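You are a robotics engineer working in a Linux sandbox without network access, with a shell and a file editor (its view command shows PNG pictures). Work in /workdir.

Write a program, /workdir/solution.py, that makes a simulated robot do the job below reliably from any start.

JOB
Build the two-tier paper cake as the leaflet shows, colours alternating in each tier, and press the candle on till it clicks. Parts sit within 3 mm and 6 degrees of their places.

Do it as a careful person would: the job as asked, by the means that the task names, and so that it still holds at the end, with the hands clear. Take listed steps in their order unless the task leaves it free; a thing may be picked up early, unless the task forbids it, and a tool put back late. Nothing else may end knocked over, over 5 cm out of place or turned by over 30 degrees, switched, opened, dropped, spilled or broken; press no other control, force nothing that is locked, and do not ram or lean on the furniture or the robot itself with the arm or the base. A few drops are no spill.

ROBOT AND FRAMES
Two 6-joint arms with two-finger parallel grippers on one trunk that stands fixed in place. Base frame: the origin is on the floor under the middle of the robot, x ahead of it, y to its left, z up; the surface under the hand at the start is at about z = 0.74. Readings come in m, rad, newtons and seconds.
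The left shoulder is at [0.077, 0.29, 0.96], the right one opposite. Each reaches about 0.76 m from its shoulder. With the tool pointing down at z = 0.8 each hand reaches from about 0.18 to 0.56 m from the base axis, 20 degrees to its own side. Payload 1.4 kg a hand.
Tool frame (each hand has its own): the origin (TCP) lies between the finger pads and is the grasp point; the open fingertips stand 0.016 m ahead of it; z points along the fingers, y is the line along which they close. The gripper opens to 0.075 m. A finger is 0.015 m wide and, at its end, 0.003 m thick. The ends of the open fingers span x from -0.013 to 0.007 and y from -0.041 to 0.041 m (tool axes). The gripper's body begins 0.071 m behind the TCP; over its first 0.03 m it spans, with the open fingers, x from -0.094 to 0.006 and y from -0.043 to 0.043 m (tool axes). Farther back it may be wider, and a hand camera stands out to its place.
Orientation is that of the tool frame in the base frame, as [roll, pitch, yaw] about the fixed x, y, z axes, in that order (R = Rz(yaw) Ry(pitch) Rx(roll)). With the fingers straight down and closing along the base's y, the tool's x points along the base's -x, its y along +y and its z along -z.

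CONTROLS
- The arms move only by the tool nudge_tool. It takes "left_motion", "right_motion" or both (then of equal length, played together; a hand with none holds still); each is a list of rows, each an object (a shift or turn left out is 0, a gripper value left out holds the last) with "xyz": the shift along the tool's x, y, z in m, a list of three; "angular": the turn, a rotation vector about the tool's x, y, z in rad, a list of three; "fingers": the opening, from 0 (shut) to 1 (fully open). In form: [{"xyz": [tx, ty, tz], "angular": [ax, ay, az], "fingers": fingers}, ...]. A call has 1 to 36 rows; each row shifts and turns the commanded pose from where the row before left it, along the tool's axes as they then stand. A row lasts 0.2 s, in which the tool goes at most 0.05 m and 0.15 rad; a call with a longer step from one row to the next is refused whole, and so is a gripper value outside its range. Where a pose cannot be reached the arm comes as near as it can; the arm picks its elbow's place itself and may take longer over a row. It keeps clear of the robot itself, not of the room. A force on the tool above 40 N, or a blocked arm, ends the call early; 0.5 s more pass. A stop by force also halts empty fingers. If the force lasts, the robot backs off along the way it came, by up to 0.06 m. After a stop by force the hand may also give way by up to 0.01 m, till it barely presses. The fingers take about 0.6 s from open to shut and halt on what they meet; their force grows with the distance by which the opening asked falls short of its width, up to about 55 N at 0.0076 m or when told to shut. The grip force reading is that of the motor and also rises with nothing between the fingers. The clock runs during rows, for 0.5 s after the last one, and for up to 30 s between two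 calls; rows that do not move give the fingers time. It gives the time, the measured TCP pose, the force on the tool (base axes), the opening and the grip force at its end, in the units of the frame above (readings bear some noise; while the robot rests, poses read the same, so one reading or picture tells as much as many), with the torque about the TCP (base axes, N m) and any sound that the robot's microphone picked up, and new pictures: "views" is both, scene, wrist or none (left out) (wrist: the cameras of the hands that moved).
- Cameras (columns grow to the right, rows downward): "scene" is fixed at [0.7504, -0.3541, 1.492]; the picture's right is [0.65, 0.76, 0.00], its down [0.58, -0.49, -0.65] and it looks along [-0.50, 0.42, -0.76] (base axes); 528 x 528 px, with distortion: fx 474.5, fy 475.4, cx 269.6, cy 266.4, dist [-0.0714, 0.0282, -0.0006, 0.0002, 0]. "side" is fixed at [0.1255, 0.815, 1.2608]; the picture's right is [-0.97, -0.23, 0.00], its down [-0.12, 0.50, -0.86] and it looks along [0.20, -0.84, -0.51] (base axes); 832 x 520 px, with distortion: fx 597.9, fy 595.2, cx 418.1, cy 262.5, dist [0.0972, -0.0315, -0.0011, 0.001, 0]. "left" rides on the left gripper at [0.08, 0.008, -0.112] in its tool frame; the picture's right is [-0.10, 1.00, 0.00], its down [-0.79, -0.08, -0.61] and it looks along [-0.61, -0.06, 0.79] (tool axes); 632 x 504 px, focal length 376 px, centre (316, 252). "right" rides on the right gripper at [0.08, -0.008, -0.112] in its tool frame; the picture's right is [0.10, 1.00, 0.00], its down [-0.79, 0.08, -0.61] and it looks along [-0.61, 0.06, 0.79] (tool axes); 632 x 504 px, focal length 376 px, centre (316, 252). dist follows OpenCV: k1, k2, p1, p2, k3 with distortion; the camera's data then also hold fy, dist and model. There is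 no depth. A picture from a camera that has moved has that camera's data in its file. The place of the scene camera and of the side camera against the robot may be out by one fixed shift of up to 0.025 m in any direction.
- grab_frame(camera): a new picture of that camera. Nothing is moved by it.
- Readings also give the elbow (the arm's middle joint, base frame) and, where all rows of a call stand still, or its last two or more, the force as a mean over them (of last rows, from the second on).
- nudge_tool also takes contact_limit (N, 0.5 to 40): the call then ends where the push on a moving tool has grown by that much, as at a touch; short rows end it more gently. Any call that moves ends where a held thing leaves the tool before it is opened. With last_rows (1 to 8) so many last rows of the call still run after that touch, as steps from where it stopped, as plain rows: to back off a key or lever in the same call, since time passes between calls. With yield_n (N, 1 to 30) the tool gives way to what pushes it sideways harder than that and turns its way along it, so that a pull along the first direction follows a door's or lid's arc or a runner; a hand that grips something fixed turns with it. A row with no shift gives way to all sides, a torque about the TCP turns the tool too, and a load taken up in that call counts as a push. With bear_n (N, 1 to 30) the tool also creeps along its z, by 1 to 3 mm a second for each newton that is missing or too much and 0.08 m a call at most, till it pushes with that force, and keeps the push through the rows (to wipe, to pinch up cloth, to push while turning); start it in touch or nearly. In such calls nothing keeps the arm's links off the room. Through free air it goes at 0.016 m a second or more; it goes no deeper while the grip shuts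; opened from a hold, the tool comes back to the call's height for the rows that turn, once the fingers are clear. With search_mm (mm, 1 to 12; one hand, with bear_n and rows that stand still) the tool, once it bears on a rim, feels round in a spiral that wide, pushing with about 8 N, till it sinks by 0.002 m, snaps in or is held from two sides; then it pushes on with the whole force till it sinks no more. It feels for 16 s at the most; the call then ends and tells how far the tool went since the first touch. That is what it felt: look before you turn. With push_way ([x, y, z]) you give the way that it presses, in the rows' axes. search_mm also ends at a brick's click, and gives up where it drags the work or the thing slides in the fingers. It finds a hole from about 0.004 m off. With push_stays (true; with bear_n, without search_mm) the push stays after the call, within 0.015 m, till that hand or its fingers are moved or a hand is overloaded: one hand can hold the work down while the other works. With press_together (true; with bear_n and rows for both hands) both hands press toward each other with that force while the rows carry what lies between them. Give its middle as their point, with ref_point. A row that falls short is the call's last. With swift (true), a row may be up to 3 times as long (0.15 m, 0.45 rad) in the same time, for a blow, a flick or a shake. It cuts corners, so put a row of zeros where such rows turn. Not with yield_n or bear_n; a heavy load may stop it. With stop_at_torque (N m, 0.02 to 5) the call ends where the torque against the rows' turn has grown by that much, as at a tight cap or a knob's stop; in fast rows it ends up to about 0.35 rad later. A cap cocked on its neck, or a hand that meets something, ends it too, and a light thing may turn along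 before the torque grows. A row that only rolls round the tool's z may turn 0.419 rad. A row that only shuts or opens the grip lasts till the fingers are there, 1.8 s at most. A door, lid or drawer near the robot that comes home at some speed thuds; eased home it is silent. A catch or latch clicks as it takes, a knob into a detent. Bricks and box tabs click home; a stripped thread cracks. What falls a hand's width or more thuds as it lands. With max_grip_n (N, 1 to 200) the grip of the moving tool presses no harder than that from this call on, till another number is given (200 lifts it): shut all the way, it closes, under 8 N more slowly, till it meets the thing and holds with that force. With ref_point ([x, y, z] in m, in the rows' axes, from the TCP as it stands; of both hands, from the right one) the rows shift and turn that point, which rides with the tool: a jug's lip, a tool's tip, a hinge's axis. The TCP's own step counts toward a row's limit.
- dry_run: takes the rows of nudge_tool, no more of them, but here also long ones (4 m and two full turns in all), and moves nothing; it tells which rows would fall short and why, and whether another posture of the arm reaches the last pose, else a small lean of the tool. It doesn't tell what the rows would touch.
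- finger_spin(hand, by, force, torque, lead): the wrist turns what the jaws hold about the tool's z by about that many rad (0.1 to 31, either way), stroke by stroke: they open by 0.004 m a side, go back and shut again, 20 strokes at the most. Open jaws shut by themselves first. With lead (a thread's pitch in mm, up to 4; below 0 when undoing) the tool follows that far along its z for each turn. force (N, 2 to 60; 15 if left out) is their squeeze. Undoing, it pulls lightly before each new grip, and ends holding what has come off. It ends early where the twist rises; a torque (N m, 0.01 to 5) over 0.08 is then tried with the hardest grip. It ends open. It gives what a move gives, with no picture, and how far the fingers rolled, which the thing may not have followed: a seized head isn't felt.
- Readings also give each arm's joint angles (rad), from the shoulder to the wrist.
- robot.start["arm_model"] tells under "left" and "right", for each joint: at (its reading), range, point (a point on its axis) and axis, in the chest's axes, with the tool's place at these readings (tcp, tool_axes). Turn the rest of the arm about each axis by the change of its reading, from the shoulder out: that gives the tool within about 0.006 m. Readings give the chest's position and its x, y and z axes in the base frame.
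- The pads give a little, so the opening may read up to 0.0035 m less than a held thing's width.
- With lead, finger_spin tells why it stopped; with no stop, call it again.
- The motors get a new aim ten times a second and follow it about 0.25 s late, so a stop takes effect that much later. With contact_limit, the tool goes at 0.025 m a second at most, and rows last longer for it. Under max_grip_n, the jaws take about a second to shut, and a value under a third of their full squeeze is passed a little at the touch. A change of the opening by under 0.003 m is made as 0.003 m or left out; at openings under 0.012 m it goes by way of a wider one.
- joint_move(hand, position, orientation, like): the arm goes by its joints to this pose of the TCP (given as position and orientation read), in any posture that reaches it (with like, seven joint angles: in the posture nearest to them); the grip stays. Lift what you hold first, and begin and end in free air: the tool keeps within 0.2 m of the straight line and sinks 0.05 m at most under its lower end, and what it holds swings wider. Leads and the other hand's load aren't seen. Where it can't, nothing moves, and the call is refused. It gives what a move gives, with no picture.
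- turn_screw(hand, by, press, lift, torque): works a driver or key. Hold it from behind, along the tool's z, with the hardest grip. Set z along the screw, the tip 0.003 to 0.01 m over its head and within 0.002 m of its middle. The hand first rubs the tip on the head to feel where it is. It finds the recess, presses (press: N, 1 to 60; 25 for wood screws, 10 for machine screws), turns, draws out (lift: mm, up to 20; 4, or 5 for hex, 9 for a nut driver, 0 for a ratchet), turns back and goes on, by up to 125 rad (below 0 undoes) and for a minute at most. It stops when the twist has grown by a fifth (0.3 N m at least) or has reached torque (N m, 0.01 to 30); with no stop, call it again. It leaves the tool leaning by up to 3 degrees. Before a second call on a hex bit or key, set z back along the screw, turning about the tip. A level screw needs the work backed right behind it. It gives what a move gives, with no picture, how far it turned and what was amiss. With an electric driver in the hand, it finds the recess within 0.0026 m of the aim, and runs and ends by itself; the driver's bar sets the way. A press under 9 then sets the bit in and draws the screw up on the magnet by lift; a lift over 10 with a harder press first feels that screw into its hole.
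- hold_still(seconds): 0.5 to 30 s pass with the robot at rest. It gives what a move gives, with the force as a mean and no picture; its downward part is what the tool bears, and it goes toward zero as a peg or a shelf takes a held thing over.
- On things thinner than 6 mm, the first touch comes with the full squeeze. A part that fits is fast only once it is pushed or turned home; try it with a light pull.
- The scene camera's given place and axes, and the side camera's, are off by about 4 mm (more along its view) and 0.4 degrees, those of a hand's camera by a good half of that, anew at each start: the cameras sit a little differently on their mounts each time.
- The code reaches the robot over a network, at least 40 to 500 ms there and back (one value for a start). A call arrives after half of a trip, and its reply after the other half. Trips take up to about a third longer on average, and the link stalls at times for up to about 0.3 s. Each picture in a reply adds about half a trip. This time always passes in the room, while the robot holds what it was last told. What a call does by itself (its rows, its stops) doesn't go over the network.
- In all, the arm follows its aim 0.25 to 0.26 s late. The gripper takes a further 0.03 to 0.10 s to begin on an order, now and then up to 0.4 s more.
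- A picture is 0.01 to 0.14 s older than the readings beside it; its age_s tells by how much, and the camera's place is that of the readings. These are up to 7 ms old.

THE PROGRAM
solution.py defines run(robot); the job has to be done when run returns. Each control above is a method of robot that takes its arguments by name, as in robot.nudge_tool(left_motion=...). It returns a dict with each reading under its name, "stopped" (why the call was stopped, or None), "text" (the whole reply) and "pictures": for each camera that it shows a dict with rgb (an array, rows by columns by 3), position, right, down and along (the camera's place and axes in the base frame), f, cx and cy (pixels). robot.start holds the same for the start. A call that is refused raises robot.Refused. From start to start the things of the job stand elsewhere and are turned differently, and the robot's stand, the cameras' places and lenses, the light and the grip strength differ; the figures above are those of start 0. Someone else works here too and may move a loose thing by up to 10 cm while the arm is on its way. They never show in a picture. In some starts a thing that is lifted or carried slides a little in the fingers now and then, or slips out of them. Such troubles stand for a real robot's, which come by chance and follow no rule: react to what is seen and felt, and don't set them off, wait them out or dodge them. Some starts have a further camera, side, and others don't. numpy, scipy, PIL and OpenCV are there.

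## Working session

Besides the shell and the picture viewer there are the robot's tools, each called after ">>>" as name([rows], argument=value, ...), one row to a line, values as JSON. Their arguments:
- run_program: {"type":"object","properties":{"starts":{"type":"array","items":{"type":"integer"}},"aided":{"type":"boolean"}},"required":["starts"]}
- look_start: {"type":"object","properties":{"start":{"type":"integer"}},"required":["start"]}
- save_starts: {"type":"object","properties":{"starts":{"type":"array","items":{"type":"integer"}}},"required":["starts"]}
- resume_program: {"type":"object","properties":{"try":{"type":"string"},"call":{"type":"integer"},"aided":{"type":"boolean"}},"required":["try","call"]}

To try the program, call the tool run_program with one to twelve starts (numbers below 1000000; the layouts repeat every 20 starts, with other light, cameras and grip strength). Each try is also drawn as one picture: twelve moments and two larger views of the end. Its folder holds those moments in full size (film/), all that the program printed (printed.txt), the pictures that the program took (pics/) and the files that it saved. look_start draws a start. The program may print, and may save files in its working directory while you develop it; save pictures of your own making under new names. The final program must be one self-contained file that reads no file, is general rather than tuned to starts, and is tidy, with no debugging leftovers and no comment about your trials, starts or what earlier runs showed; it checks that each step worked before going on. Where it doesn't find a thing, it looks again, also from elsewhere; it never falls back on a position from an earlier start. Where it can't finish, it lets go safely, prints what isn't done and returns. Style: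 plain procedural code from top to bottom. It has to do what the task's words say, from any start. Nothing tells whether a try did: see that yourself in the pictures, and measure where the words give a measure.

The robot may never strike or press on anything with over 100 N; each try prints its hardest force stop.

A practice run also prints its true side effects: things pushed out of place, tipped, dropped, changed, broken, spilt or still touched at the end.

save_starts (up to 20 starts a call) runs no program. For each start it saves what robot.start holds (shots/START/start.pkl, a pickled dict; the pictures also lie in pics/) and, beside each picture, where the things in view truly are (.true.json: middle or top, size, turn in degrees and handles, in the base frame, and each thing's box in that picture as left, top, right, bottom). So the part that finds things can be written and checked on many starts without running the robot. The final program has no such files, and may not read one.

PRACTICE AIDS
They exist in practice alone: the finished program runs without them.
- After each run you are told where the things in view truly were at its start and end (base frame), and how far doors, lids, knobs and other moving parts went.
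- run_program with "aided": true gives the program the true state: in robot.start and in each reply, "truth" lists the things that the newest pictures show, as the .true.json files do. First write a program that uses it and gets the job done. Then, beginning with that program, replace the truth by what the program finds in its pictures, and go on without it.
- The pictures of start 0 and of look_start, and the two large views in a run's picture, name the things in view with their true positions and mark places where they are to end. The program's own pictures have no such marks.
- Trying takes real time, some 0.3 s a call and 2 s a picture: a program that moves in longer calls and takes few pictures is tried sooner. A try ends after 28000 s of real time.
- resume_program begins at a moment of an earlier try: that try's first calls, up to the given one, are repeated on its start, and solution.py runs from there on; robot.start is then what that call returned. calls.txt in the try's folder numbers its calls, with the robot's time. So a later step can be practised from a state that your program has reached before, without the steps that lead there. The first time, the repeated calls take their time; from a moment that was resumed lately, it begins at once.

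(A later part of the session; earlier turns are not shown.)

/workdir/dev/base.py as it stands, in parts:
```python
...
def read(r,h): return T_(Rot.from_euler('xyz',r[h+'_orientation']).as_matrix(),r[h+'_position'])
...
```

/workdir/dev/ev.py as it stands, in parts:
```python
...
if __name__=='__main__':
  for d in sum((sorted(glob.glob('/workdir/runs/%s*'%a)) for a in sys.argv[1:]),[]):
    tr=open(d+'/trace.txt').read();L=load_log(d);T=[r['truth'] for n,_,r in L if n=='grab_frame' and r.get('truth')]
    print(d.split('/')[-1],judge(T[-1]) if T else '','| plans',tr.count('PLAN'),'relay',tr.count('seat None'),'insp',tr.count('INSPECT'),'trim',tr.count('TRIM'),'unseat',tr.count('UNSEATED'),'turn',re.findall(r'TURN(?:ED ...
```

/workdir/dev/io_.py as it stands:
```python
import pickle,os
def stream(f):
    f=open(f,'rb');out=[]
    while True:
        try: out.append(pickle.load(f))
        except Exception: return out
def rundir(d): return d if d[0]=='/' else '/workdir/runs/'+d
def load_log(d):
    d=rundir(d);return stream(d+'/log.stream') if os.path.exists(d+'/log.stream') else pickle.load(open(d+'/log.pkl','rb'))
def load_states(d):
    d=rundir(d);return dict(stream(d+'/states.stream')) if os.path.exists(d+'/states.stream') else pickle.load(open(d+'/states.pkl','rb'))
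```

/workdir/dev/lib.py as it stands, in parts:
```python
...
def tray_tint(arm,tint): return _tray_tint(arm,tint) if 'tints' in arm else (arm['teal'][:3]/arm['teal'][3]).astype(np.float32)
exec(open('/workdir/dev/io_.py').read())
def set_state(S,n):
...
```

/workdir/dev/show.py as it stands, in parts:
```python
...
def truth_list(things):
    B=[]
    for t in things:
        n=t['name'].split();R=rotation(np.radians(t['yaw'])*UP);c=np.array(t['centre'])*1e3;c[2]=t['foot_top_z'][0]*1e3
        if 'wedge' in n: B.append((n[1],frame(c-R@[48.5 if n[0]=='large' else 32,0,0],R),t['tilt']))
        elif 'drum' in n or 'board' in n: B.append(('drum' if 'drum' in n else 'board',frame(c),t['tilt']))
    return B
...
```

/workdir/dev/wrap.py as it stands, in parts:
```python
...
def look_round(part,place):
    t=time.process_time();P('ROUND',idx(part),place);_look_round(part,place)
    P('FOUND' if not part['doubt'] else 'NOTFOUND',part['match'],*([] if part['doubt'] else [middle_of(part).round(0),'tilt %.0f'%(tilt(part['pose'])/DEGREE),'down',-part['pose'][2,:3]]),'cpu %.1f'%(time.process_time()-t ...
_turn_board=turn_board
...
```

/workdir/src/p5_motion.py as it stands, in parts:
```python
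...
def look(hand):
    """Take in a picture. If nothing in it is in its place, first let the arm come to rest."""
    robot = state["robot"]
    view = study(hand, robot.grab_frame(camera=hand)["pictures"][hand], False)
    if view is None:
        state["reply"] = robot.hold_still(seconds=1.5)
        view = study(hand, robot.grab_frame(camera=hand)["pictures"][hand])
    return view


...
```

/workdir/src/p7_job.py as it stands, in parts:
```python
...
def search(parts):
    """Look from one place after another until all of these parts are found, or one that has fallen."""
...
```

```bash
cd /workdir && cat > dev/t_toss.py <<'E'
# t_toss.py prefix : events of toss runs with the truth of tilted or raised things
exec(open('/workdir/dev/io_.py').read())
import sys,glob,re,numpy as np
for d in sorted(glob.glob('/workdir/runs/%s*'%sys.argv[1])):
    L=load_log(d);print('==',d[-12:]);last=None;rounds=0
    for line in open(d+'/trace.txt'):
        if re.search('TOSS|ROUND|FOUND|RESULT|UPRIGHT|PLAN None|PICK False|!!|Error',line):
            try: n=int(line.split()[0])
            except ValueError: print(line[:100]);continue
            if 'ROUND' in line: place=line.split(None,4)[4].strip();continue
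            if 'NOTFOUND' in line:
                rounds+=1
                if rounds>3: continue
            if 'TOSS' in line: rounds=0
            T=[t for k in range(max(n-6,0),n+1) for t in L[k][2].get('truth',[]) if L[k][0]=='grab_frame' and k==max(j for j in range(n+1) if L[j][0]=='grab_frame')]
            odd=['%s %s t%d'%(t['name'].split()[1][:3],(np.array(t['centre'])*1e3).astype(int),t['tilt']) for t in T if (t['tilt']>9 or t['foot_top_z'][0]>0.76) and t['centre'][2]<0.83] if 'FOUND' in line or 'RESULT' in line else []
            print(re.sub(r'(\.\d\d)\d+',r'\1',re.sub(' +',' ',line.strip()))[:150],place if 'NOTF' in line else '','TRUE' if odd else '',*odd)
E
python3 dev/t_toss.py 039
```

```text
== 039_start330
53 113.4 NO TOSS  
53 113.4 RESULT brown tilt 179 carries 0  
70 151.5 TOSS yellow 11 [ 291. -173. 833.] tilt 82  
80 171.7 RESULT yellow tilt 0 carries 0  
93 192.8 !! nudge_tool None ['the left forearm leant on something, up to 17 N']  
94 200.9 !! nudge_tool None ['the left forearm leant on something, up to 5 N']  
94 201.9 TOSS pink 3 [388. 267. 840.] tilt 77  
113 250.5 NOTFOUND None cpu 9.7 [330.  72. 765.] TRUE pin [399 264 803] t90
128 288.8 NOTFOUND None cpu 9.3 [330.  16. 765.] TRUE pin [399 264 803] t90
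141 331.2 NOTFOUND None cpu 9.3 [450. 344. 765.] TRUE pin [399 264 803] t90
391 1072.5 RESULT pink doubt carries 0  TRUE pin [399 262 803] t90
== 039_start331
77 160.7 TOSS white 14 [290. 280. 826.] tilt 61  
99 211.2 NOTFOUND None cpu 9.6 [290. 264. 765.] TRUE whi [287 265 785] t70
106 229.7 !! nudge_tool stopped in row 34 (right hand): the force on the tool passed its limit at 40 N (the readings are from after the stop); the com  
107 237.1 !! joint_move None ['stops so far: 1, the hardest at 40 N']  
109 237.9 !! nudge_tool None ['stops so far: 1, the hardest at 40 N']  
111 243.0 !! nudge_tool None ['stops so far: 1, the hardest at 40 N']  
112 245.4 NOTFOUND None cpu 6.1 [602. -24. 765.] TRUE whi [287 265 785] t70
114 245.4 !! nudge_tool None ['stops so far: 1, the hardest at 40 N']  
115 258.3 !! nudge_tool None ['stops so far: 1, the hardest at 40 N']  
117 261.3 !! nudge_tool None ['stops so far: 1, the hardest at 40 N']  
120 264.7 !! nudge_tool None ['stops so far: 1, the hardest at 40 N']  
122 269.5 !! nudge_tool None ['stops so far: 1, the hardest at 40 N']  
124 277.0 !! nudge_tool None ['stops so far: 1, the hardest at 40 N']  
126 281.7 !! nudge_tool None ['stops so far: 1, the hardest at 40 N']  
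127 284.1 NOTFOUND None cpu 5.6 [ 714. -240.  765.] TRUE whi [287 265 785] t70
129 284.1 !! nudge_tool None ['stops so far: 1, the hardest at 40 N']  
130 297.0 !! nudge_tool None ['stops so far: 1, the hardest at 40 N']  
132 300.2 !! nudge_tool None ['stops so far: 1, the hardest at 40 N']  
134 304.1 !! nudge_tool None ['stops so far: 1, the hardest at 40 N']  
136 311.7 !! nudge_tool None ['stops so far: 1, the hardest at 40 N']  
138 316.7 !! nudge_tool None ['stops so far: 1, the hardest at 40 N']  
140 321.4 !! nudge_tool None ['stops so far: 1, the hardest at 40 N']  
143 326.0 !! nudge_tool None ['stops so far: 1, the hardest at 40 N']  
144 340.0 !! nudge_tool None ['stops so far: 1, the hardest at 40 N']  
146 342.0 !! nudge_tool None ['stops so far: 1, the hardest at 40 N']  
149 345.7 !! nudge_tool None ['stops so far: 1, the hardest at 40 N']  
151 353.2 !! nudge_tool None ['stops so far: 1, the hardest at 40 N']  
153 358.7 !! nudge_tool None ['stops so far: 1, the hardest at 40 N']  
155 365.6 !! nudge_tool None ['stops so far: 1, the hardest at 40 N']  
157 370.8 !! nudge_tool None ['stops so far: 1, the hardest at 40 N']  
159 381.2 !! nudge_tool None ['stops so far: 1, the hardest at 40 N']  
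161 388.8 !! nudge_tool None ['stops so far: 1, the hardest at 40 N']  
163 393.3 !! nudge_tool None ['stops so far: 1, the hardest at 40 N']  
166 395.8 !! nudge_tool None ['stops so far: 1, the hardest at 40 N']  
167 408.6 !! nudge_tool None ['stops so far: 1, the hardest at 40 N']  
170 409.6 !! nudge_tool None ['stops so far: 1, the hardest at 40 N']  
172 415.4 !! nudge_tool None ['stops so far: 1, the hardest at 40 N']  
175 418.5 !! nudge_tool None ['stops so far: 1, the hardest at 40 N']  
178 427.0 !! nudge_tool None ['stops so far: 1, the hardest at 40 N']  
181 434.0 !! nudge_tool None ['stops so far: 1, the hardest at 40 N']  
184 441.7 !! nudge_tool None ['stops so far: 1, the hardest at 40 N']  
187 446.9 !! nudge_tool None ['stops so far: 1, the hardest at 40 N']  
189 459.6 !! nudge_tool None ['stops so far: 1, the hardest at 40 N']  
191 464.6 !! nudge_tool None ['stops so far: 1, the hardest at 40 N']  
193 470.6 !! nudge_tool None ['stops so far: 1, the hardest at 40 N']  
196 473.0 !! nudge_tool None ['stops so far: 1, the hardest at 40 N']  
197 484.8 !! nudge_tool None ['stops so far: 1, the hardest at 40 N']  
199 487.7 !! nudge_tool None ['stops so far: 1, the hardest at 40 N']  
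201 492.3 !! nudge_tool None ['stops so far: 1, the hardest at 40 N']  
203 498.5 !! nudge_tool None ['stops so far: 1, the hardest at 40 N']  
205 503.2 !! nudge_tool None ['stops so far: 1, the hardest at 40 N']  
208 507.9 !! nudge_tool None ['stops so far: 1, the hardest at 40 N']  
209 521.2 !! nudge_tool None ['stops so far: 1, the hardest at 40 N']  
212 523.6 !! nudge_tool None ['stops so far: 1, the hardest at 40 N']  
214 533.2 !! nudge_tool None ['stops so far: 1, the hardest at 40 N']  
216 537.8 !! nudge_tool None ['stops so far: 1, the hardest at 40 N']  
218 543.8 !! nudge_tool None ['stops so far: 1, the hardest at 40 N']  
220 548.5 !! nudge_tool None ['stops so far: 1, the hardest at 40 N']  
222 561.8 !! nudge_tool None ['stops so far: 1, the hardest at 40 N']  
224 569.4 !! nudge_tool None ['stops so far: 1, the hardest at 40 N']  
226 574.3 !! nudge_tool None ['stops so far: 1, the hardest at 40 N']  
229 578.7 !! nudge_tool None ['stops so far: 1, the hardest at 40 N']  
230 592.0 !! nudge_tool None ['stops so far: 1, the hardest at 40 N']  
232 594.0 !! nudge_tool None ['stops so far: 1, the hardest at 40 N']  
235 596.5 !! nudge_tool None ['stops so far: 1, the hardest at 40 N']  
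237 600.6 !! nudge_tool None ['stops so far: 1, the hardest at 40 N']  
238 608.6 !! nudge_tool None ['stops so far: 1, the hardest at 40 N']  
240 609.6 !! nudge_tool None ['stops so far: 1, the hardest at 40 N']  
243 612.2 !! nudge_tool None ['stops so far: 1, the hardest at 40 N']  
244 624.2 !! nudge_tool None ['stops so far: 1, the hardest at 40 N']  
246 626.8 !! nudge_tool None ['stops so far: 1, the hardest at 40 N']  
249 630.0 !! nudge_tool None ['stops so far: 1, the hardest at 40 N']  
251 635.8 !! nudge_tool None ['stops so far: 1, the hardest at 40 N']  
252 643.8 !! nudge_tool None ['stops so far: 1, the hardest at 40 N']  
254 644.6 !! nudge_tool None ['stops so far: 1, the hardest at 40 N']  
256 646.8 !! nudge_tool None ['stops so far: 1, the hardest at 40 N']  
259 656.8 !! nudge_tool None ['stops so far: 1, the hardest at 40 N']  
261 664.2 !! nudge_tool None ['stops so far: 1, the hardest at 40 N']  
263 671.9 !! nudge_tool None ['stops so far: 1, the hardest at 40 N']  
265 676.6 !! nudge_tool None ['stops so far: 1, the hardest at 40 N']  
268 678.9 !! nudge_tool None ['stops so far: 1, the hardest at 40 N']  
269 691.9 !! nudge_tool None ['stops so far: 1, the hardest at 40 N']  
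271 694.9 !! nudge_tool None ['stops so far: 1, the hardest at 40 N']  
273 700.0 !! nudge_tool None ['stops so far: 1, the hardest at 40 N']  
275 706.5 !! nudge_tool None ['stops so far: 1, the hardest at 40 N']  
277 711.1 !! nudge_tool None ['stops so far: 1, the hardest at 40 N']  
280 716.2 !! nudge_tool None ['stops so far: 1, the hardest at 40 N']  
281 729.4 !! nudge_tool None ['stops so far: 1, the hardest at 40 N']  
284 730.8 !! nudge_tool None ['stops so far: 1, the hardest at 40 N']  
287 737.4 !! nudge_tool None ['stops so far: 1, the hardest at 40 N']  
290 743.2 !! nudge_tool None ['stops so far: 1, the hardest at 40 N']  
293 749.2 !! nudge_tool None ['stops so far: 1, the hardest at 40 N']  
296 757.1 !! nudge_tool None ['stops so far: 1, the hardest at 40 N']  
299 763.8 !! nudge_tool None ['stops so far: 1, the hardest at 40 N']  
302 776.1 !! nudge_tool None ['stops so far: 1, the hardest at 40 N']  
303 785.2 !! nudge_tool None ['stops so far: 1, the hardest at 40 N']  
305 786.4 !! nudge_tool None ['stops so far: 1, the hardest at 40 N']  
307 793.2 !! nudge_tool None ['stops so far: 1, the hardest at 40 N']  
309 797.9 !! nudge_tool None ['stops so far: 1, the hardest at 40 N']  
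311 802.8 !! nudge_tool None ['stops so far: 1, the hardest at 40 N']  
314 807.5 !! nudge_tool None ['stops so far: 1, the hardest at 40 N']  
315 822.2 !! nudge_tool None ['stops so far: 1, the hardest at 40 N']  
317 825.2 !! nudge_tool None ['stops so far: 1, the hardest at 40 N']  
319 830.2 !! nudge_tool None ['stops so far: 1, the hardest at 40 N']  
321 837.6 !! nudge_tool None ['stops so far: 1, the hardest at 40 N']  
323 842.7 !! nudge_tool None ['stops so far: 1, the hardest at 40 N']  
325 847.5 !! nudge_tool None ['stops so far: 1, the hardest at 40 N']  
327 852.3 !! nudge_tool None ['stops so far: 1, the hardest at 40 N']  
329 862.1 !! nudge_tool None ['stops so far: 1, the hardest at 40 N']  
331 867.3 !! nudge_tool None ['stops so far: 1, the hardest at 40 N']  
333 872.5 !! nudge_tool None ['stops so far: 1, the hardest at 40 N']  
336 877.1 !! nudge_tool None ['stops so far: 1, the hardest at 40 N']  
337 890.3 !! nudge_tool None ['stops so far: 1, the hardest at 40 N']  
339 893.4 !! nudge_tool None ['stops so far: 1, the hardest at 40 N']  
341 898.1 !! nudge_tool None ['stops so far: 1, the hardest at 40 N']  
343 904.4 !! nudge_tool None ['stops so far: 1, the hardest at 40 N']  
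345 909.9 !! nudge_tool None ['stops so far: 1, the hardest at 40 N']  
347 917.6 !! nudge_tool None ['stops so far: 1, the hardest at 40 N']  
349 922.9 !! nudge_tool None ['stops so far: 1, the hardest at 40 N']  
351 934.2 !! nudge_tool None ['stops so far: 1, the hardest at 40 N']  
353 938.9 !! nudge_tool None ['stops so far: 1, the hardest at 40 N']  
355 943.8 !! nudge_tool None ['stops so far: 1, the hardest at 40 N']  
358 946.3 !! nudge_tool None ['stops so far: 1, the hardest at 40 N']  
361 959.3 !! nudge_tool None ['stops so far: 1, the hardest at 40 N']  
363 965.4 !! nudge_tool None ['stops so far: 1, the hardest at 40 N']  
366 970.2 !! nudge_tool None ['stops so far: 1, the hardest at 40 N']  
368 976.1 !! nudge_tool None ['stops so far: 1, the hardest at 40 N']  
371 983.8 !! nudge_tool None ['stops so far: 1, the hardest at 40 N']  
372 992.7 !! nudge_tool None ['stops so far: 1, the hardest at 40 N']  
374 995.5 !! nudge_tool None ['stops so far: 1, the hardest at 40 N']  
375 1003.5 !! nudge_tool None ['stops so far: 1, the hardest at 40 N']  
377 1004.9 !! nudge_tool None ['stops so far: 1, the hardest at 40 N']  
379 1007.2 !! nudge_tool None ['stops so far: 1, the hardest at 40 N']  
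381 1015.4 !! nudge_tool None ['stops so far: 1, the hardest at 40 N']  
383 1019.6 !! nudge_tool None ['stops so far: 1, the hardest at 40 N']  
385 1024.3 !! nudge_tool None ['stops so far: 1, the hardest at 40 N']  
388 1029.0 !! nudge_tool None ['stops so far: 1, the hardest at 40 N']  
389 1042.2 !! nudge_tool None ['stops so far: 1, the hardest at 40 N']  
391 1043.2 !! nudge_tool None ['stops so far: 1, the hardest at 40 N']  
394 1048.2 !! nudge_tool None ['stops so far: 1, the hardest at 40 N']  
395 1057.1 !! nudge_tool None ['stops so far: 1, the hardest at 40 N']  
397 1058.6 !! nudge_tool None ['stops so far: 1, the hardest at 40 N']  
400 1062.4 !! nudge_tool None ['stops so far: 1, the hardest at 40 N']  
403 1067.1 !! nudge_tool None ['stops so far: 1, the hardest at 40 N']  
405 1075.2 !! nudge_tool None ['stops so far: 1, the hardest at 40 N']  
408 1081.9 !! nudge_tool None ['stops so far: 1, the hardest at 40 N']  
409 1091.2 !! nudge_tool None ['stops so far: 1, the hardest at 40 N']  
411 1092.2 !! nudge_tool None ['stops so far: 1, the hardest at 40 N']  
413 1099.7 !! nudge_tool None ['stops so far: 1, the hardest at 40 N']  
415 1104.5 !! nudge_tool None ['stops so far: 1, the hardest at 40 N']  
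418 1106.7 !! nudge_tool None ['stops so far: 1, the hardest at 40 N']  
419 1118.8 !! nudge_tool None ['stops so far: 1, the hardest at 40 N']  
421 1122.2 !! nudge_tool None ['stops so far: 1, the hardest at 40 N']  
424 1129.5 !! nudge_tool None ['stops so far: 1, the hardest at 40 N']  
425 1138.3 !! nudge_tool None ['stops so far: 1, the hardest at 40 N']  
427 1140.0 !! nudge_tool None ['stops so far: 1, the hardest at 40 N']  
429 1147.6 !! nudge_tool None ['stops so far: 1, the hardest at 40 N']  
431 1152.2 !! nudge_tool None ['stops so far: 1, the hardest at 40 N']  
434 1154.7 !! nudge_tool None ['stops so far: 1, the hardest at 40 N']  
435 1167.7 !! nudge_tool None ['stops so far: 1, the hardest at 40 N']  
437 1170.9 !! nudge_tool None ['stops so far: 1, the hardest at 40 N']  
440 1176.7 !! nudge_tool None ['stops so far: 1, the hardest at 40 N']  
443 1181.9 !! nudge_tool None ['stops so far: 1, the hardest at 40 N']  
446 1188.7 !! nudge_tool None ['stops so far: 1, the hardest at 40 N']  
449 1197.1 !! nudge_tool None ['stops so far: 1, the hardest at 40 N']  
452 1202.3 !! nudge_tool None ['stops so far: 1, the hardest at 40 N']  
455 1212.6 !! nudge_tool None ['stops so far: 1, the hardest at 40 N']  
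458 1220.8 !! nudge_tool None ['stops so far: 1, the hardest at 40 N']  
461 1227.0 !! nudge_tool None ['stops so far: 1, the hardest at 40 N']  
464 1234.8 !! nudge_tool None ['stops so far: 1, the hardest at 40 N']  
467 1241.4 !! nudge_tool None ['stops so far: 1, the hardest at 40 N']  
469 1252.5 !! nudge_tool None ['stops so far: 1, the hardest at 40 N']  
471 1258.3 !! nudge_tool None ['stops so far: 1, the hardest at 40 N']  
473 1263.2 !! nudge_tool None ['stops so far: 1, the hardest at 40 N']  
475 1267.9 !! nudge_tool None ['stops so far: 1, the hardest at 40 N']  
476 1281.1 !! nudge_tool None ['stops so far: 1, the hardest at 40 N']  
478 1282.6 !! nudge_tool None ['stops so far: 1, the hardest at 40 N']  
480 1287.7 !! nudge_tool None ['stops so far: 1, the hardest at 40 N']  
482 1295.6 !! nudge_tool None ['stops so far: 1, the hardest at 40 N']  
484 1300.2 !! nudge_tool None ['stops so far: 1, the hardest at 40 N']  
486 1305.1 !! nudge_tool None ['stops so far: 1, the hardest at 40 N']  
489 1309.7 !! nudge_tool None ['stops so far: 1, the hardest at 40 N']  
490 1324.6 !! nudge_tool None ['stops so far: 1, the hardest at 40 N']  
492 1326.6 !! nudge_tool None ['stops so far: 1, the hardest at 40 N']  
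495 1331.2 !! nudge_tool None ['stops so far: 1, the hardest at 40 N']  
497 1337.4 !! nudge_tool None ['stops so far: 1, the hardest at 40 N']  
498 1345.4 !! nudge_tool None ['stops so far: 1, the hardest at 40 N']  
501 1346.3 !! nudge_tool None ['stops so far: 1, the hardest at 40 N']  
504 1353.3 !! nudge_tool None ['stops so far: 1, the hardest at 40 N']  
507 1360.8 !! nudge_tool None ['stops so far: 1, the hardest at 40 N']  
510 1366.1 !! nudge_tool None ['stops so far: 1, the hardest at 40 N']  
512 1379.2 !! nudge_tool None ['stops so far: 1, the hardest at 40 N']  
515 1385.0 !! nudge_tool None ['stops so far: 1, the hardest at 40 N']  
517 1393.5 !! nudge_tool None ['stops so far: 1, the hardest at 40 N']  
518 1401.5 !! nudge_tool None ['stops so far: 1, the hardest at 40 N']  
520 1402.5 !! nudge_tool None ['stops so far: 1, the hardest at 40 N']  
523 1405.0 !! nudge_tool None ['stops so far: 1, the hardest at 40 N']  
524 1416.8 !! nudge_tool None ['stops so far: 1, the hardest at 40 N']  
526 1419.8 !! nudge_tool None ['stops so far: 1, the hardest at 40 N']  
529 1424.3 !! nudge_tool None ['stops so far: 1, the hardest at 40 N']  
531 1430.1 !! nudge_tool None ['stops so far: 1, the hardest at 40 N']  
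534 1434.4 !! nudge_tool None ['stops so far: 1, the hardest at 40 N']  
536 1440.2 !! nudge_tool None ['stops so far: 1, the hardest at 40 N']  
539 1447.0 !! nudge_tool None ['stops so far: 1, the hardest at 40 N']  
540 1456.0 !! nudge_tool None ['stops so far: 1, the hardest at 40 N']  
542 1458.6 !! nudge_tool None ['stops so far: 1, the hardest at 40 N']  
544 1466.4 !! nudge_tool None ['stops so far: 1, the hardest at 40 N']  
546 1471.1 !! nudge_tool None ['stops so far: 1, the hardest at 40 N']  
548 1475.8 !! nudge_tool None ['stops so far: 1, the hardest at 40 N']  
550 1485.4 !! nudge_tool None ['stops so far: 1, the hardest at 40 N']  
552 1490.4 !! nudge_tool None ['stops so far: 1, the hardest at 40 N']  
555 1492.9 !! nudge_tool None ['stops so far: 1, the hardest at 40 N']  
556 1505.0 !! nudge_tool None ['stops so far: 1, the hardest at 40 N']  
559 1506.6 !! nudge_tool None ['stops so far: 1, the hardest at 40 N']  
562 1512.1 !! nudge_tool None ['stops so far: 1, the hardest at 40 N']  
564 1520.6 !! nudge_tool None ['stops so far: 1, the hardest at 40 N']  
566 1528.5 !! nudge_tool None ['stops so far: 1, the hardest at 40 N']  
569 1531.0 !! nudge_tool None ['stops so far: 1, the hardest at 40 N']  
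570 1542.7 !! nudge_tool None ['stops so far: 1, the hardest at 40 N']  
572 1545.5 !! nudge_tool None ['stops so far: 1, the hardest at 40 N']  
574 1550.5 !! nudge_tool None ['stops so far: 1, the hardest at 40 N']  
576 1556.7 !! nudge_tool None ['stops so far: 1, the hardest at 40 N']  
579 1559.1 !! nudge_tool None ['stops so far: 1, the hardest at 40 N']  
580 1570.8 !! nudge_tool None ['stops so far: 1, the hardest at 40 N']  
582 1574.0 !! nudge_tool None ['stops so far: 1, the hardest at 40 N']  
585 1580.2 !! nudge_tool None ['stops so far: 1, the hardest at 40 N']  
586 1589.1 !! nudge_tool None ['stops so far: 1, the hardest at 40 N']  
589 1590.1 !! nudge_tool None ['stops so far: 1, the hardest at 40 N']  
592 1597.4 !! nudge_tool None ['stops so far: 1, the hardest at 40 N']  
595 1606.3 !! nudge_tool None ['stops so far: 1, the hardest at 40 N']  
598 1611.7 !! nudge_tool None ['stops so far: 1, the hardest at 40 N']  
600 1622.9 !! nudge_tool None ['stops so far: 1, the hardest at 40 N']  
602 1628.0 !! nudge_tool None ['stops so far: 1, the hardest at 40 N']  
604 1632.6 !! nudge_tool None ['stops so far: 1, the hardest at 40 N']  
607 1637.1 !! nudge_tool None ['stops so far: 1, the hardest at 40 N']  
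610 1650.2 !! nudge_tool None ['stops so far: 1, the hardest at 40 N']  
612 1656.8 !! nudge_tool None ['stops so far: 1, the hardest at 40 N']  
613 1664.8 !! nudge_tool None ['stops so far: 1, the hardest at 40 N']  
615 1665.8 !! nudge_tool None ['stops so far: 1, the hardest at 40 N']  
616 1668.1 RESULT white doubt carries 0  TRUE whi [287 265 785] t70
617 1668.1 !! nudge_tool None ['stops so far: 1, the hardest at 40 N']  
619 1676.9 !! nudge_tool None ['stops so far: 1, the hardest at 40 N']  
621 1679.4 !! nudge_tool None ['stops so far: 1, the hardest at 40 N']  
622 1681.5 !! nudge_tool None ['stops so far: 1, the hardest at 40 N']  
624 1685.1 !! nudge_tool None ['stops so far: 1, the hardest at 40 N']  
625 1687.0 !! nudge_tool None ['stops so far: 1, the hardest at 40 N']  
626 1688.4 !! nudge_tool None ['stops so far: 1, the hardest at 40 N']  
627 1689.8 !! nudge_tool None ['stops so far: 1, the hardest at 40 N']  
628 1691.3 !! nudge_tool None ['stops so far: 1, the hardest at 40 N']  
629 1692.7 !! nudge_tool None ['stops so far: 1, the hardest at 40 N']  
631 1695.7 !! nudge_tool None ['stops so far: 1, the hardest at 40 N']  
632 1698.4 !! nudge_tool None ['stops so far: 1, the hardest at 40 N']  
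632 1706.0 TOSS candle 16 [ 399. -166. 839.] tilt 68  
633 1706.0 !! nudge_tool None ['stops so far: 1, the hardest at 40 N']  
634 1708.0 !! nudge_tool None ['stops so far: 1, the hardest at 40 N']  
635 1710.8 !! nudge_tool None ['stops so far: 1, the hardest at 40 N']  
637 1713.2 !! nudge_tool None ['stops so far: 1, the hardest at 40 N']  
639 1720.8 !! nudge_tool None ['stops so far: 1, the hardest at 40 N']  
641 1729.2 !! nudge_tool None ['stops so far: 1, the hardest at 40 N']  
643 1734.6 !! nudge_tool None ['stops so far: 1, the hardest at 40 N']  
645 1742.0 !! nudge_tool None ['stops so far: 1, the hardest at 40 N']  
646 1747.4 FOUND 0.69 [ 391. -166. 759.] tilt 80 down [ 0.89 -0.42 -0.18] cpu 5.9  TRUE whi [287 265 785] t70
TypeError: 'float' object is not subscriptable

== 039_start332
46 110.8 TOSS white 15 [334. 296. 808.] tilt 74  
67 163.3 NOTFOUND None cpu 9.8 [346. 312. 765.] TRUE whi [346 306 798] t37
73 186.0 NOTFOUND None cpu 4.2 [698. 288. 765.] TRUE whi [346 306 798] t37
75 198.0 RESULT white tilt 0 carries 0  TRUE whi [346 306 798] t37
90 236.0 TOSS yellow 11 [ 431. -194. 844.] tilt 76  
99 256.4 RESULT yellow tilt 0 carries 0  TRUE yel [ 473 -178  775] t17 whi [346 306 798] t37
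114 297.0 TOSS brown 5 [517. -61. 959.] tilt 96  
115 297.0 !! nudge_tool None ['heard: thud']  
129 337.7 NOTFOUND None cpu 7.5 [562. -24. 765.] TRUE bro [571 -27 782] t18 yel [ 473 -178  775] t17 whi [346 306 798] t37
146 386.7 RESULT brown tilt 0 carries 0  TRUE bro [571 -27 782] t18 yel [ 473 -178  775] t17 whi [346 306 798] t37
== 039_start333
64 160.5 TOSS white 13 [ 593. -269. 906.] tilt 92  
78 199.4 NOTFOUND None cpu 8.8 [ 602. -264.  765.] TRUE whi [ 587 -260  765] t90
98 254.5 NOTFOUND None cpu 7.6 [ 290. -128.  765.] TRUE whi [ 587 -260  765] t90
115 297.7 NOTFOUND None cpu 7.7 [282.  16. 765.] TRUE whi [ 587 -260  765] t90
533 1449.7 RESULT white doubt carries 0  TRUE whi [ 587 -260  765] t90
545 1481.2 !! nudge_tool stopped in row 25 (left hand): the held thing left the tool; the commanded pose is now the measured one ['stopped in row 25 (  
783 2235.1 RESULT brown doubt carries 0  TRUE bro [555 316 794] t44 whi [ 587 -260  765] t90
811 2297.8 TOSS candle 16 [443. -91. 873.] tilt 103  
812 2297.8 !! nudge_tool None ['heard: thud']  
828 2351.7 NOTFOUND None cpu 11.0 [546. 384. 765.] TRUE bro [556 315 792] t42 whi [ 587 -260  765] t90
838 2395.2 NOTFOUND None cpu 9.9 [498. 264. 765.] TRUE bro [556 315 792] t42 whi [ 587 -260  765] t90
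848 2435.9 NOTFOUND None cpu 9.0 [546. 304. 765.] TRUE bro [556 315 792] t42 whi [ 587 -260  765] t90
908 2634.4 FOUND 0.60 [ 501. -132. 752.] tilt 97 down [ 0.88 -0.45 0.12] cpu 9.6  TRUE bro [556 315 792] t42 whi [ 587 -260  765] t90
TypeError: 'float' object is not subscriptable
```

```bash
cd /workdir && wc -l src/*.py && ls dev good tmp | head -80 && diff -rq src tmp/src_v9
```

```text
   79 src/p1_geometry.py
  182 src/p2_models.py
  124 src/p3_arms.py
  655 src/p4_vision.py
  231 src/p5_motion.py
  235 src/p6_plan.py
  615 src/p7_job.py
 2121 total
dev:
ba1.py
ba2.py
ba3.py
base.py
cal.py
carr.sh
col1.py
col2.py
crop.py
e.sh
e1.py
e2.py
e3.py
ed.py
ev.py
io_.py
kin1.py
kin2.py
lib.py
m.py
mk.sh
mont.py
replay.py
show.py
t_cast.py
t_cast2.py
t_cast3.py
t_cast4.py
t_col.py
t_disc.py
t_drift.py
t_drift2.py
t_easel.py
t_fell.py
t_fr.py
t_gam.py
t_gauge.py
t_held.py
t_hold.py
t_ik.py
t_joint.py
t_jump.py
t_k.py
t_keep.py
t_lead.py
t_log.py
t_map.py
t_match.py
t_moved.py
t_phase.py
t_plan.py
t_plan2.py
t_rim.py
t_ring.py
t_slab.py
t_slide.py
t_slide2.py
t_slide3.py
t_slip.py
t_slips.py
t_spin.py
t_start.py
t_thread.py
t_toss.py
t_truth.py
tab.py
vis0.py
wrap.py
x1.py
x2.py
x3.py
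x4.py
x5.py
x6.py
x7.py
x_drop.py
x_toss.py
z.py

Files src/p2_models.py and tmp/src_v9/p2_models.py differ
Files src/p4_vision.py and tmp/src_v9/p4_vision.py differ
Files src/p5_motion.py and tmp/src_v9/p5_motion.py differ
Files src/p6_plan.py and tmp/src_v9/p6_plan.py differ
Files src/p7_job.py and tmp/src_v9/p7_job.py differ
```

```bash
cd /workdir && cat src/p1*.py src/p2*.py
```

```text
"""Build the two-tier paper cake and press the candle on.

The hand cameras fit outline models of the parts. One Kalman filter holds the poses of the
parts together with the errors of both arms, so every picture also calibrates the arm.
Lengths are in millimetres and angles in radians.
"""
import cv2
import numpy as np
from numpy.linalg import inv, norm
from scipy.optimize import linear_sum_assignment
from scipy.spatial.transform import Rotation

HANDS = ("left", "right")
UP = np.array([0.0, 0.0, 1.0])
NONE = np.zeros(3)
DEGREE = np.pi / 180
TRAY_HEIGHT = 745.0

state = {}


# ---------------------------------------------------------------- frames

def rotation(vector):
    return cv2.Rodrigues(np.array(vector, float))[0]


def rotation_vector(matrix):
    return Rotation.from_matrix(matrix[:3, :3]).as_rotvec()


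def frame(place=NONE, turn=NONE):
    pose = np.eye(4)
    pose[:3, :3] = rotation(turn) if np.ndim(turn) == 1 else turn
    pose[:3, 3] = place
    return pose


def shifted(pose, shift):
    return frame(shift) @ pose


def carried(pose, points):
    return np.asarray(points) @ pose[:3, :3].T + pose[:3, 3]


def skew(v):
    return np.array([[0, -v[2], v[1]], [v[2], 0, -v[0]], [-v[1], v[0], 0]])


def adjoint(pose):
    """Map a small shift and turn in the axes of pose to a twist about the base origin."""
    matrix = np.zeros((6, 6))
    matrix[:3, :3] = matrix[3:, 3:] = pose[:3, :3]
    matrix[:3, 3:] = skew(pose[:3, 3]) @ pose[:3, :3]
    return matrix


def angle_about(axis, a, b):
    return np.arctan2(axis @ skew(a) @ b, a @ b - (a @ axis) * (b @ axis))


def wrapped(angle):
    return (angle + np.pi) % (2 * np.pi) - np.pi


def heading(pose):
    return np.arctan2(pose[1, 0], pose[0, 0])


def tilt(pose):
    return np.arccos(np.clip(pose[2, 2], -1, 1))


def between(a, b, share):
    turn = rotation_vector(a[:3, :3].T @ b[:3, :3])
    return frame(a[:3, 3] + share * (b[:3, 3] - a[:3, 3]), a[:3, :3] @ rotation(share * turn))


# ---------------------------------------------------------------- models of the parts

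# log(R/G), log(B/G) and log(G) against the tray's teal, then the spread of each
COLOURS = {
    "any": (0.00, 0.00, 0.00, 9.0, 9.0, 9.0),
    "teal": (0.00, 0.00, -0.10, 0.06, 0.06, 0.6),
    "gold": (0.45, -0.77, -0.35, 0.10, 0.14, 0.8),
    "paper": (0.23, -0.05, 0.05, 0.09, 0.11, 0.6),
    "tube": (0.23, -0.08, -0.30, 0.10, 0.14, 0.7),
    "wood": (0.40, -0.35, -0.40, 0.13, 0.18, 0.8),
    "blue": (-0.25, 0.37, -0.65, 0.16, 0.11, 0.8),
    "wax": (-0.03, 0.22, -0.45, 0.22, 0.13, 0.8),
    "flame": (0.70, -1.10, -0.45, 0.14, 0.30, 0.8),
    "finger": (0.22, -0.05, -1.60, 0.16, 0.16, 0.6),
    "pink": (0.61, 0.13, -0.25, 0.12, 0.07, 0.7),
    "pink rose": (1.30, 0.28, -1.60, 0.30, 0.16, 0.8),
    "brown": (0.55, -0.20, -0.95, 0.09, 0.08, 0.6),
    "brown rose": (0.30, -0.18, -0.40, 0.10, 0.09, 0.7),
    "yellow": (0.37, -0.90, -0.05, 0.08, 0.16, 0.65),
    "yellow rose": (0.85, -0.69, -0.90, 0.18, 0.20, 0.7),
    "white": (0.24, -0.03, 0.05, 0.07, 0.06, 0.6),
    "white rose": (0.76, 0.20, -0.90, 0.18, 0.10, 0.7),
}
COLOUR_TABLE = np.array(list(COLOURS.values()), np.float32)
COLOUR = {name: index for index, name in enumerate(COLOURS)}


def line(a, b, count, inward, facing, colour):
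    """Outline samples: point, tangent, way into the coloured face, face normal, colour."""
    a, b = np.array(a, float), np.array(b, float)
    return [np.r_[a + (i + 0.5) / count * (b - a), (b - a) / norm(b - a), inward, facing, COLOUR[colour]]
            for i in range(count)]


def spokes(count, half=np.pi):
    angles = ((np.arange(count) + 0.5) / count * 2 - 1) * half
    return np.c_[np.cos(angles), np.sin(angles), np.zeros(count)]


def circle(radius, z, count, inward, facing, colour, x=0.0, half=np.pi):
    """As line; inward is (radial, upward) and facing is radial."""
    return [np.r_[radius * out + (x, 0, z), skew(UP) @ out, inward[0] * out + inward[1] * UP,
                  facing * out, COLOUR[colour]] for out in spokes(count, half)]


def patch(radii, z, count, colour, x=0.0, half=np.pi, sign=1):
    """Samples of a level face: point and colour; a negative colour must be absent there."""
    return [np.r_[radius * out + (x, 0, z), sign * COLOUR[colour]]
            for radius in radii for out in spokes(count, half)]


def prism(corners, low, high):
    """A convex solid as planes: outward normal and offset."""
    corners = np.array(corners, float)[:, :2]
    sides = np.roll(corners, -1, 0) - corners
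    normals = np.c_[sides[:, 1], -sides[:, 0]] / norm(sides, axis=1)[:, None]
    walls = np.c_[normals, np.zeros(len(corners)), (normals * corners).sum(1)]
    return np.vstack([walls, (0, 0, 1, high), (0, 0, -1, -low)])


def cylinder(radius, low, high, x=0.0, count=12):
    return prism(radius * spokes(count) + (x, 0, 0), low, high)


def wedge_model(colour, tip, corner, radius, height, rose_x):
    rose, rose_top = colour + " rose", height + 13.7
    bend = ((radius - corner[0]) ** 2 + corner[1] ** 2) / (2 * (radius - corner[0]))
    half, count = np.arcsin(corner[1] / bend), round(radius / 4.3)
    edges = circle(bend, height, count, (-1, 0), 0, colour, radius - bend, half)
    edges += line((tip[0], -tip[1], height), (*tip, height), 3, (1, 0, 0), NONE, colour)
    edges += circle(9.3, height, 16, (0, 1), 1, rose, rose_x)
    edges += [np.r_[edge[:2], 0, edge[3:9], -UP, COLOUR["any"]] for edge in edges[:count]]
    faces = patch([3], rose_top, 4, rose, rose_x) + patch([6.5], rose_top, 8, rose, rose_x)
    faces += patch([radius + 5], height, 5, colour, half=0.35, sign=-1)
    for side in (-1, 1):
        a, b = np.array([tip[0], side * tip[1], 0]), np.array([corner[0], side * corner[1], 0])
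        out = side * skew(UP) @ (b - a) / norm(b - a)
        top = height * UP
        edges += line(a + top, b + top, count, -out, NONE, colour) + line(a, b, count, UP, out, "any")
        edges += line(a, b, count, -out, -UP, "any")
        for foot in (a, b):
            edges += line(foot, foot + top, 6, (0.6 * radius, 0, 0) - foot, NONE, "any")
        for share in np.linspace(0.1, 0.92, 8):
            point = a + share * (b - a) + top
            faces += [np.r_[point - 3.5 * out, COLOUR[colour]], np.r_[point + 4 * out, -COLOUR[colour]]]
    outline = np.vstack([(*tip, 0), (tip[0], -tip[1], 0),
                         bend * spokes(5, half * 1.25) + (radius - bend, 0, 0)])
    return {"edges": np.array(edges), "faces": np.array(faces), "round": False,
            "posts": [(rose_x, 9.3, height + 2, rose_top - 2, 3, rose)],
            "solids": [prism(outline, 0, height), cylinder(9, height, rose_top, rose_x)],
            "bulk": np.array([(rose_x, 9, rose_top), (0.67 * radius, 1.15 * corner[1], height - 4),
                              (0.33 * radius, 18, height - 4)]),
            "middle": np.array([(tip[0] + radius) / 2, 0, height / 2]), "size": radius * 0.53,
            "grip": np.array([rose_x, 0, height + 2.5]), "width": 18.0, "height": height, "corner": corner,
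            "aside": radius / (4 if colour in ("brown", "white") else 8), "rise": 60.0}


def plate_model(radius, floor, rim, hub, hub_top):
    inner, outer, rim_top = rim
    count = round(radius * 1.25)
    edges = circle(radius, 0, count, (0, 1), 1, "any")
    edges += circle(outer, rim_top, count, (-1, 0), 0, "paper") + circle(inner, rim_top, count, (1, 0), 0, "paper")
    edges += circle(inner, floor, count, (-1, 0), -1, "gold")
    edges += circle(hub, hub_top, 20, (-1, 0), 0, "paper") + circle(hub, floor, 20, (1, 0), 1, "gold")
    faces = patch([inner * 0.6, inner - 7], floor, 20, "gold") + patch([hub - 3.5], hub_top, 6, "paper")
    faces += patch([radius + 8], 0, 20, "gold", sign=-1)
    return {"edges": np.array(edges), "faces": np.array(faces), "round": True,
            "posts": [(0, hub, floor, hub_top, 10, "tube")],
            "solids": [cylinder(hub, floor, hub_top), cylinder(radius - 0.5, 0, floor - 0.5, count=24)],
            "bulk": np.array([(0, radius, rim_top), (0, hub, hub_top)]),
            "middle": np.array([0, 0, floor]), "size": radius, "floor": floor, "rim": rim_top, "hub": hub_top}


def drum_model():
    model = plate_model(96.6, 12.1, (86.7, 90.4, 18.9), 12.5, 52.3)
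    model["posts"] += [(0, 4, 52.3, 103, 12, "wood"), (0, 4, 104, 113, 6, "wood")]
    model["solids"].append(cylinder(4, 52.3, 118))
    return {**model, "bulk": np.vstack([model["bulk"], (0, 4, 118)])}


def board_model():
    model = plate_model(56.2, 3.0, (52.4, 55.8, 8.9), 10.55, 50.6)
    model["edges"] = np.vstack([model["edges"], circle(4.4, 50.6, 12, (1, 0), 0, "paper")])
    return {**model, "grip": np.array([0, 0, 32.0]), "width": 21.1, "aside": 0.0, "rise": 78.0, "hover": 14.0,
            "stub": 8.0}


def candle_model():
    edges = circle(11, 0, 20, (0, 1), 1, "any") + circle(11, 3.85, 20, (-1, 0), -1, "gold")
    edges += circle(7.4, 3.85, 16, (0, 1), 1, "blue") + circle(7.4, 45.1, 16, (-1, 0), 0, "blue")
    edges += circle(7.5, 15, 14, (0, -1), 1, "blue") + circle(7.5, 37.5, 14, (0, 1), 1, "blue")
    faces = sum((patch([4], z, 4, "wax") for z in (10, 18, 26, 34)), []) + patch([4], 41, 6, "blue")
    faces += patch([1], 58, 3, "flame") + patch([14], 4, 8, "blue", sign=-1)
    return {"edges": np.array(edges), "faces": np.array(faces), "round": True,
            "posts": [(0, 7.4, 3.85, 45.1, 16, "wax"), (0, 4.1, 53, 58, 3, "flame")],
            "solids": [cylinder(7.4, 3.85, 45.1), cylinder(4, 45.1, 67), cylinder(11, 0, 3.85)],
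            "bulk": np.array([(0, 11, 67)]),
            "middle": np.array([0, 0, 25.0]), "size": 14.0, "grip": np.array([0, 0, 7.0]), "width": 14.8,
            "aside": 0.0, "rise": 42.0, "hover": 28.0}


def finger_model(side):
    inward = np.array([0, -side, 0])
    edges = line((6.8, side * 2.7, 15.8), (6.8, side * 7.5, -11.2), 12, inward, NONE, "finger")
    edges += line((6.8, side * 7.5, -11.2), (6.8, side * 19, -38.7), 11, inward, NONE, "finger")
    edges += line((6.8, 0, 15.8), (6.8, side * 2.7, 15.8), 2, -UP, NONE, "finger")
    edges += line((6.8, 0, 15.8), (-5.8, 0, 15.8), 5, -inward, NONE, "finger")
    edges += line((-5.8, 0, 15.8), (-40.1, side * 1.5, -24.2), 16, -inward, NONE, "finger")
    return {"edges": np.array(edges), "posts": [], "middle": NONE}


def gripper_solids(gap):
    """The fingers and the body of the gripper, in the tool frame."""
    solids = [np.array([(1, 0, 0, 7), (-1, 0, 0, 94), (0, 1, 0, 48), (0, -1, 0, 48), (0, 0, 1, -58), (0, 0, -1, 200)])]
    for side in (-1, 1):
        for thick, slope, low, high in ((5.6, 0.18, -11.5, 16), (2.8, 0.42, -60, -11.5)):
            planes = np.array([(1, 0, 0, 7), (-1, 0, 0.95, 22), (0, 0, 1, high), (0, 0, -1, -low),
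                               (0, -side, 0, -gap / 2), (0, side, slope, gap / 2 + thick)])
            solids.append(planes / norm(planes[:, :3], axis=1)[:, None])
    return solids


def gripper_points(gap):
    """Points all over the fingers, the gripper's body and the camera, in the tool frame."""
    points = [(x, y, z) for x in np.linspace(-94, 7, 11) for y in np.linspace(-48, 48, 11) for z in (-71, -105)]
    points += [(x, y, z) for x in np.linspace(15, 110, 10) for y in np.linspace(-32, 32, 7)
               for z in (-112 + 0.7 * max(min(x, 95) - 70, 0), -135)]
    for z in np.linspace(16, -68, 11):
        thick = max(5.6 - 0.18 * z, 2.8 - 0.42 * z)
        points += [(x, side * (gap / 2 + y), z) for x in np.linspace(0.95 * z - 22, 7, int(3 + (16 - z) / 9))
                   for y in (0, thick / 2, thick) for side in (-1, 1)]
    return np.array(points)


MODELS = {"drum": drum_model(), "board": board_model(), "candle": candle_model(),
          "finger+": finger_model(1), "finger-": finger_model(-1)}
LARGE, SMALL = ("pink", "brown"), ("yellow", "white")
MODELS.update({name: wedge_model(name, (12.2, 5.07), (78.55, 32.59), 85, 39.7, 68.9) for name in LARGE})
MODELS.update({name: wedge_model(name, (11.6, 6.06), (45.27, 25.47), 52, 31.7, 36.3) for name in SMALL})
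KIT = ["drum"] + 4 * ["pink"] + 4 * ["brown"] + ["board"] + 3 * ["yellow"] + 3 * ["white"] + ["candle"]
```

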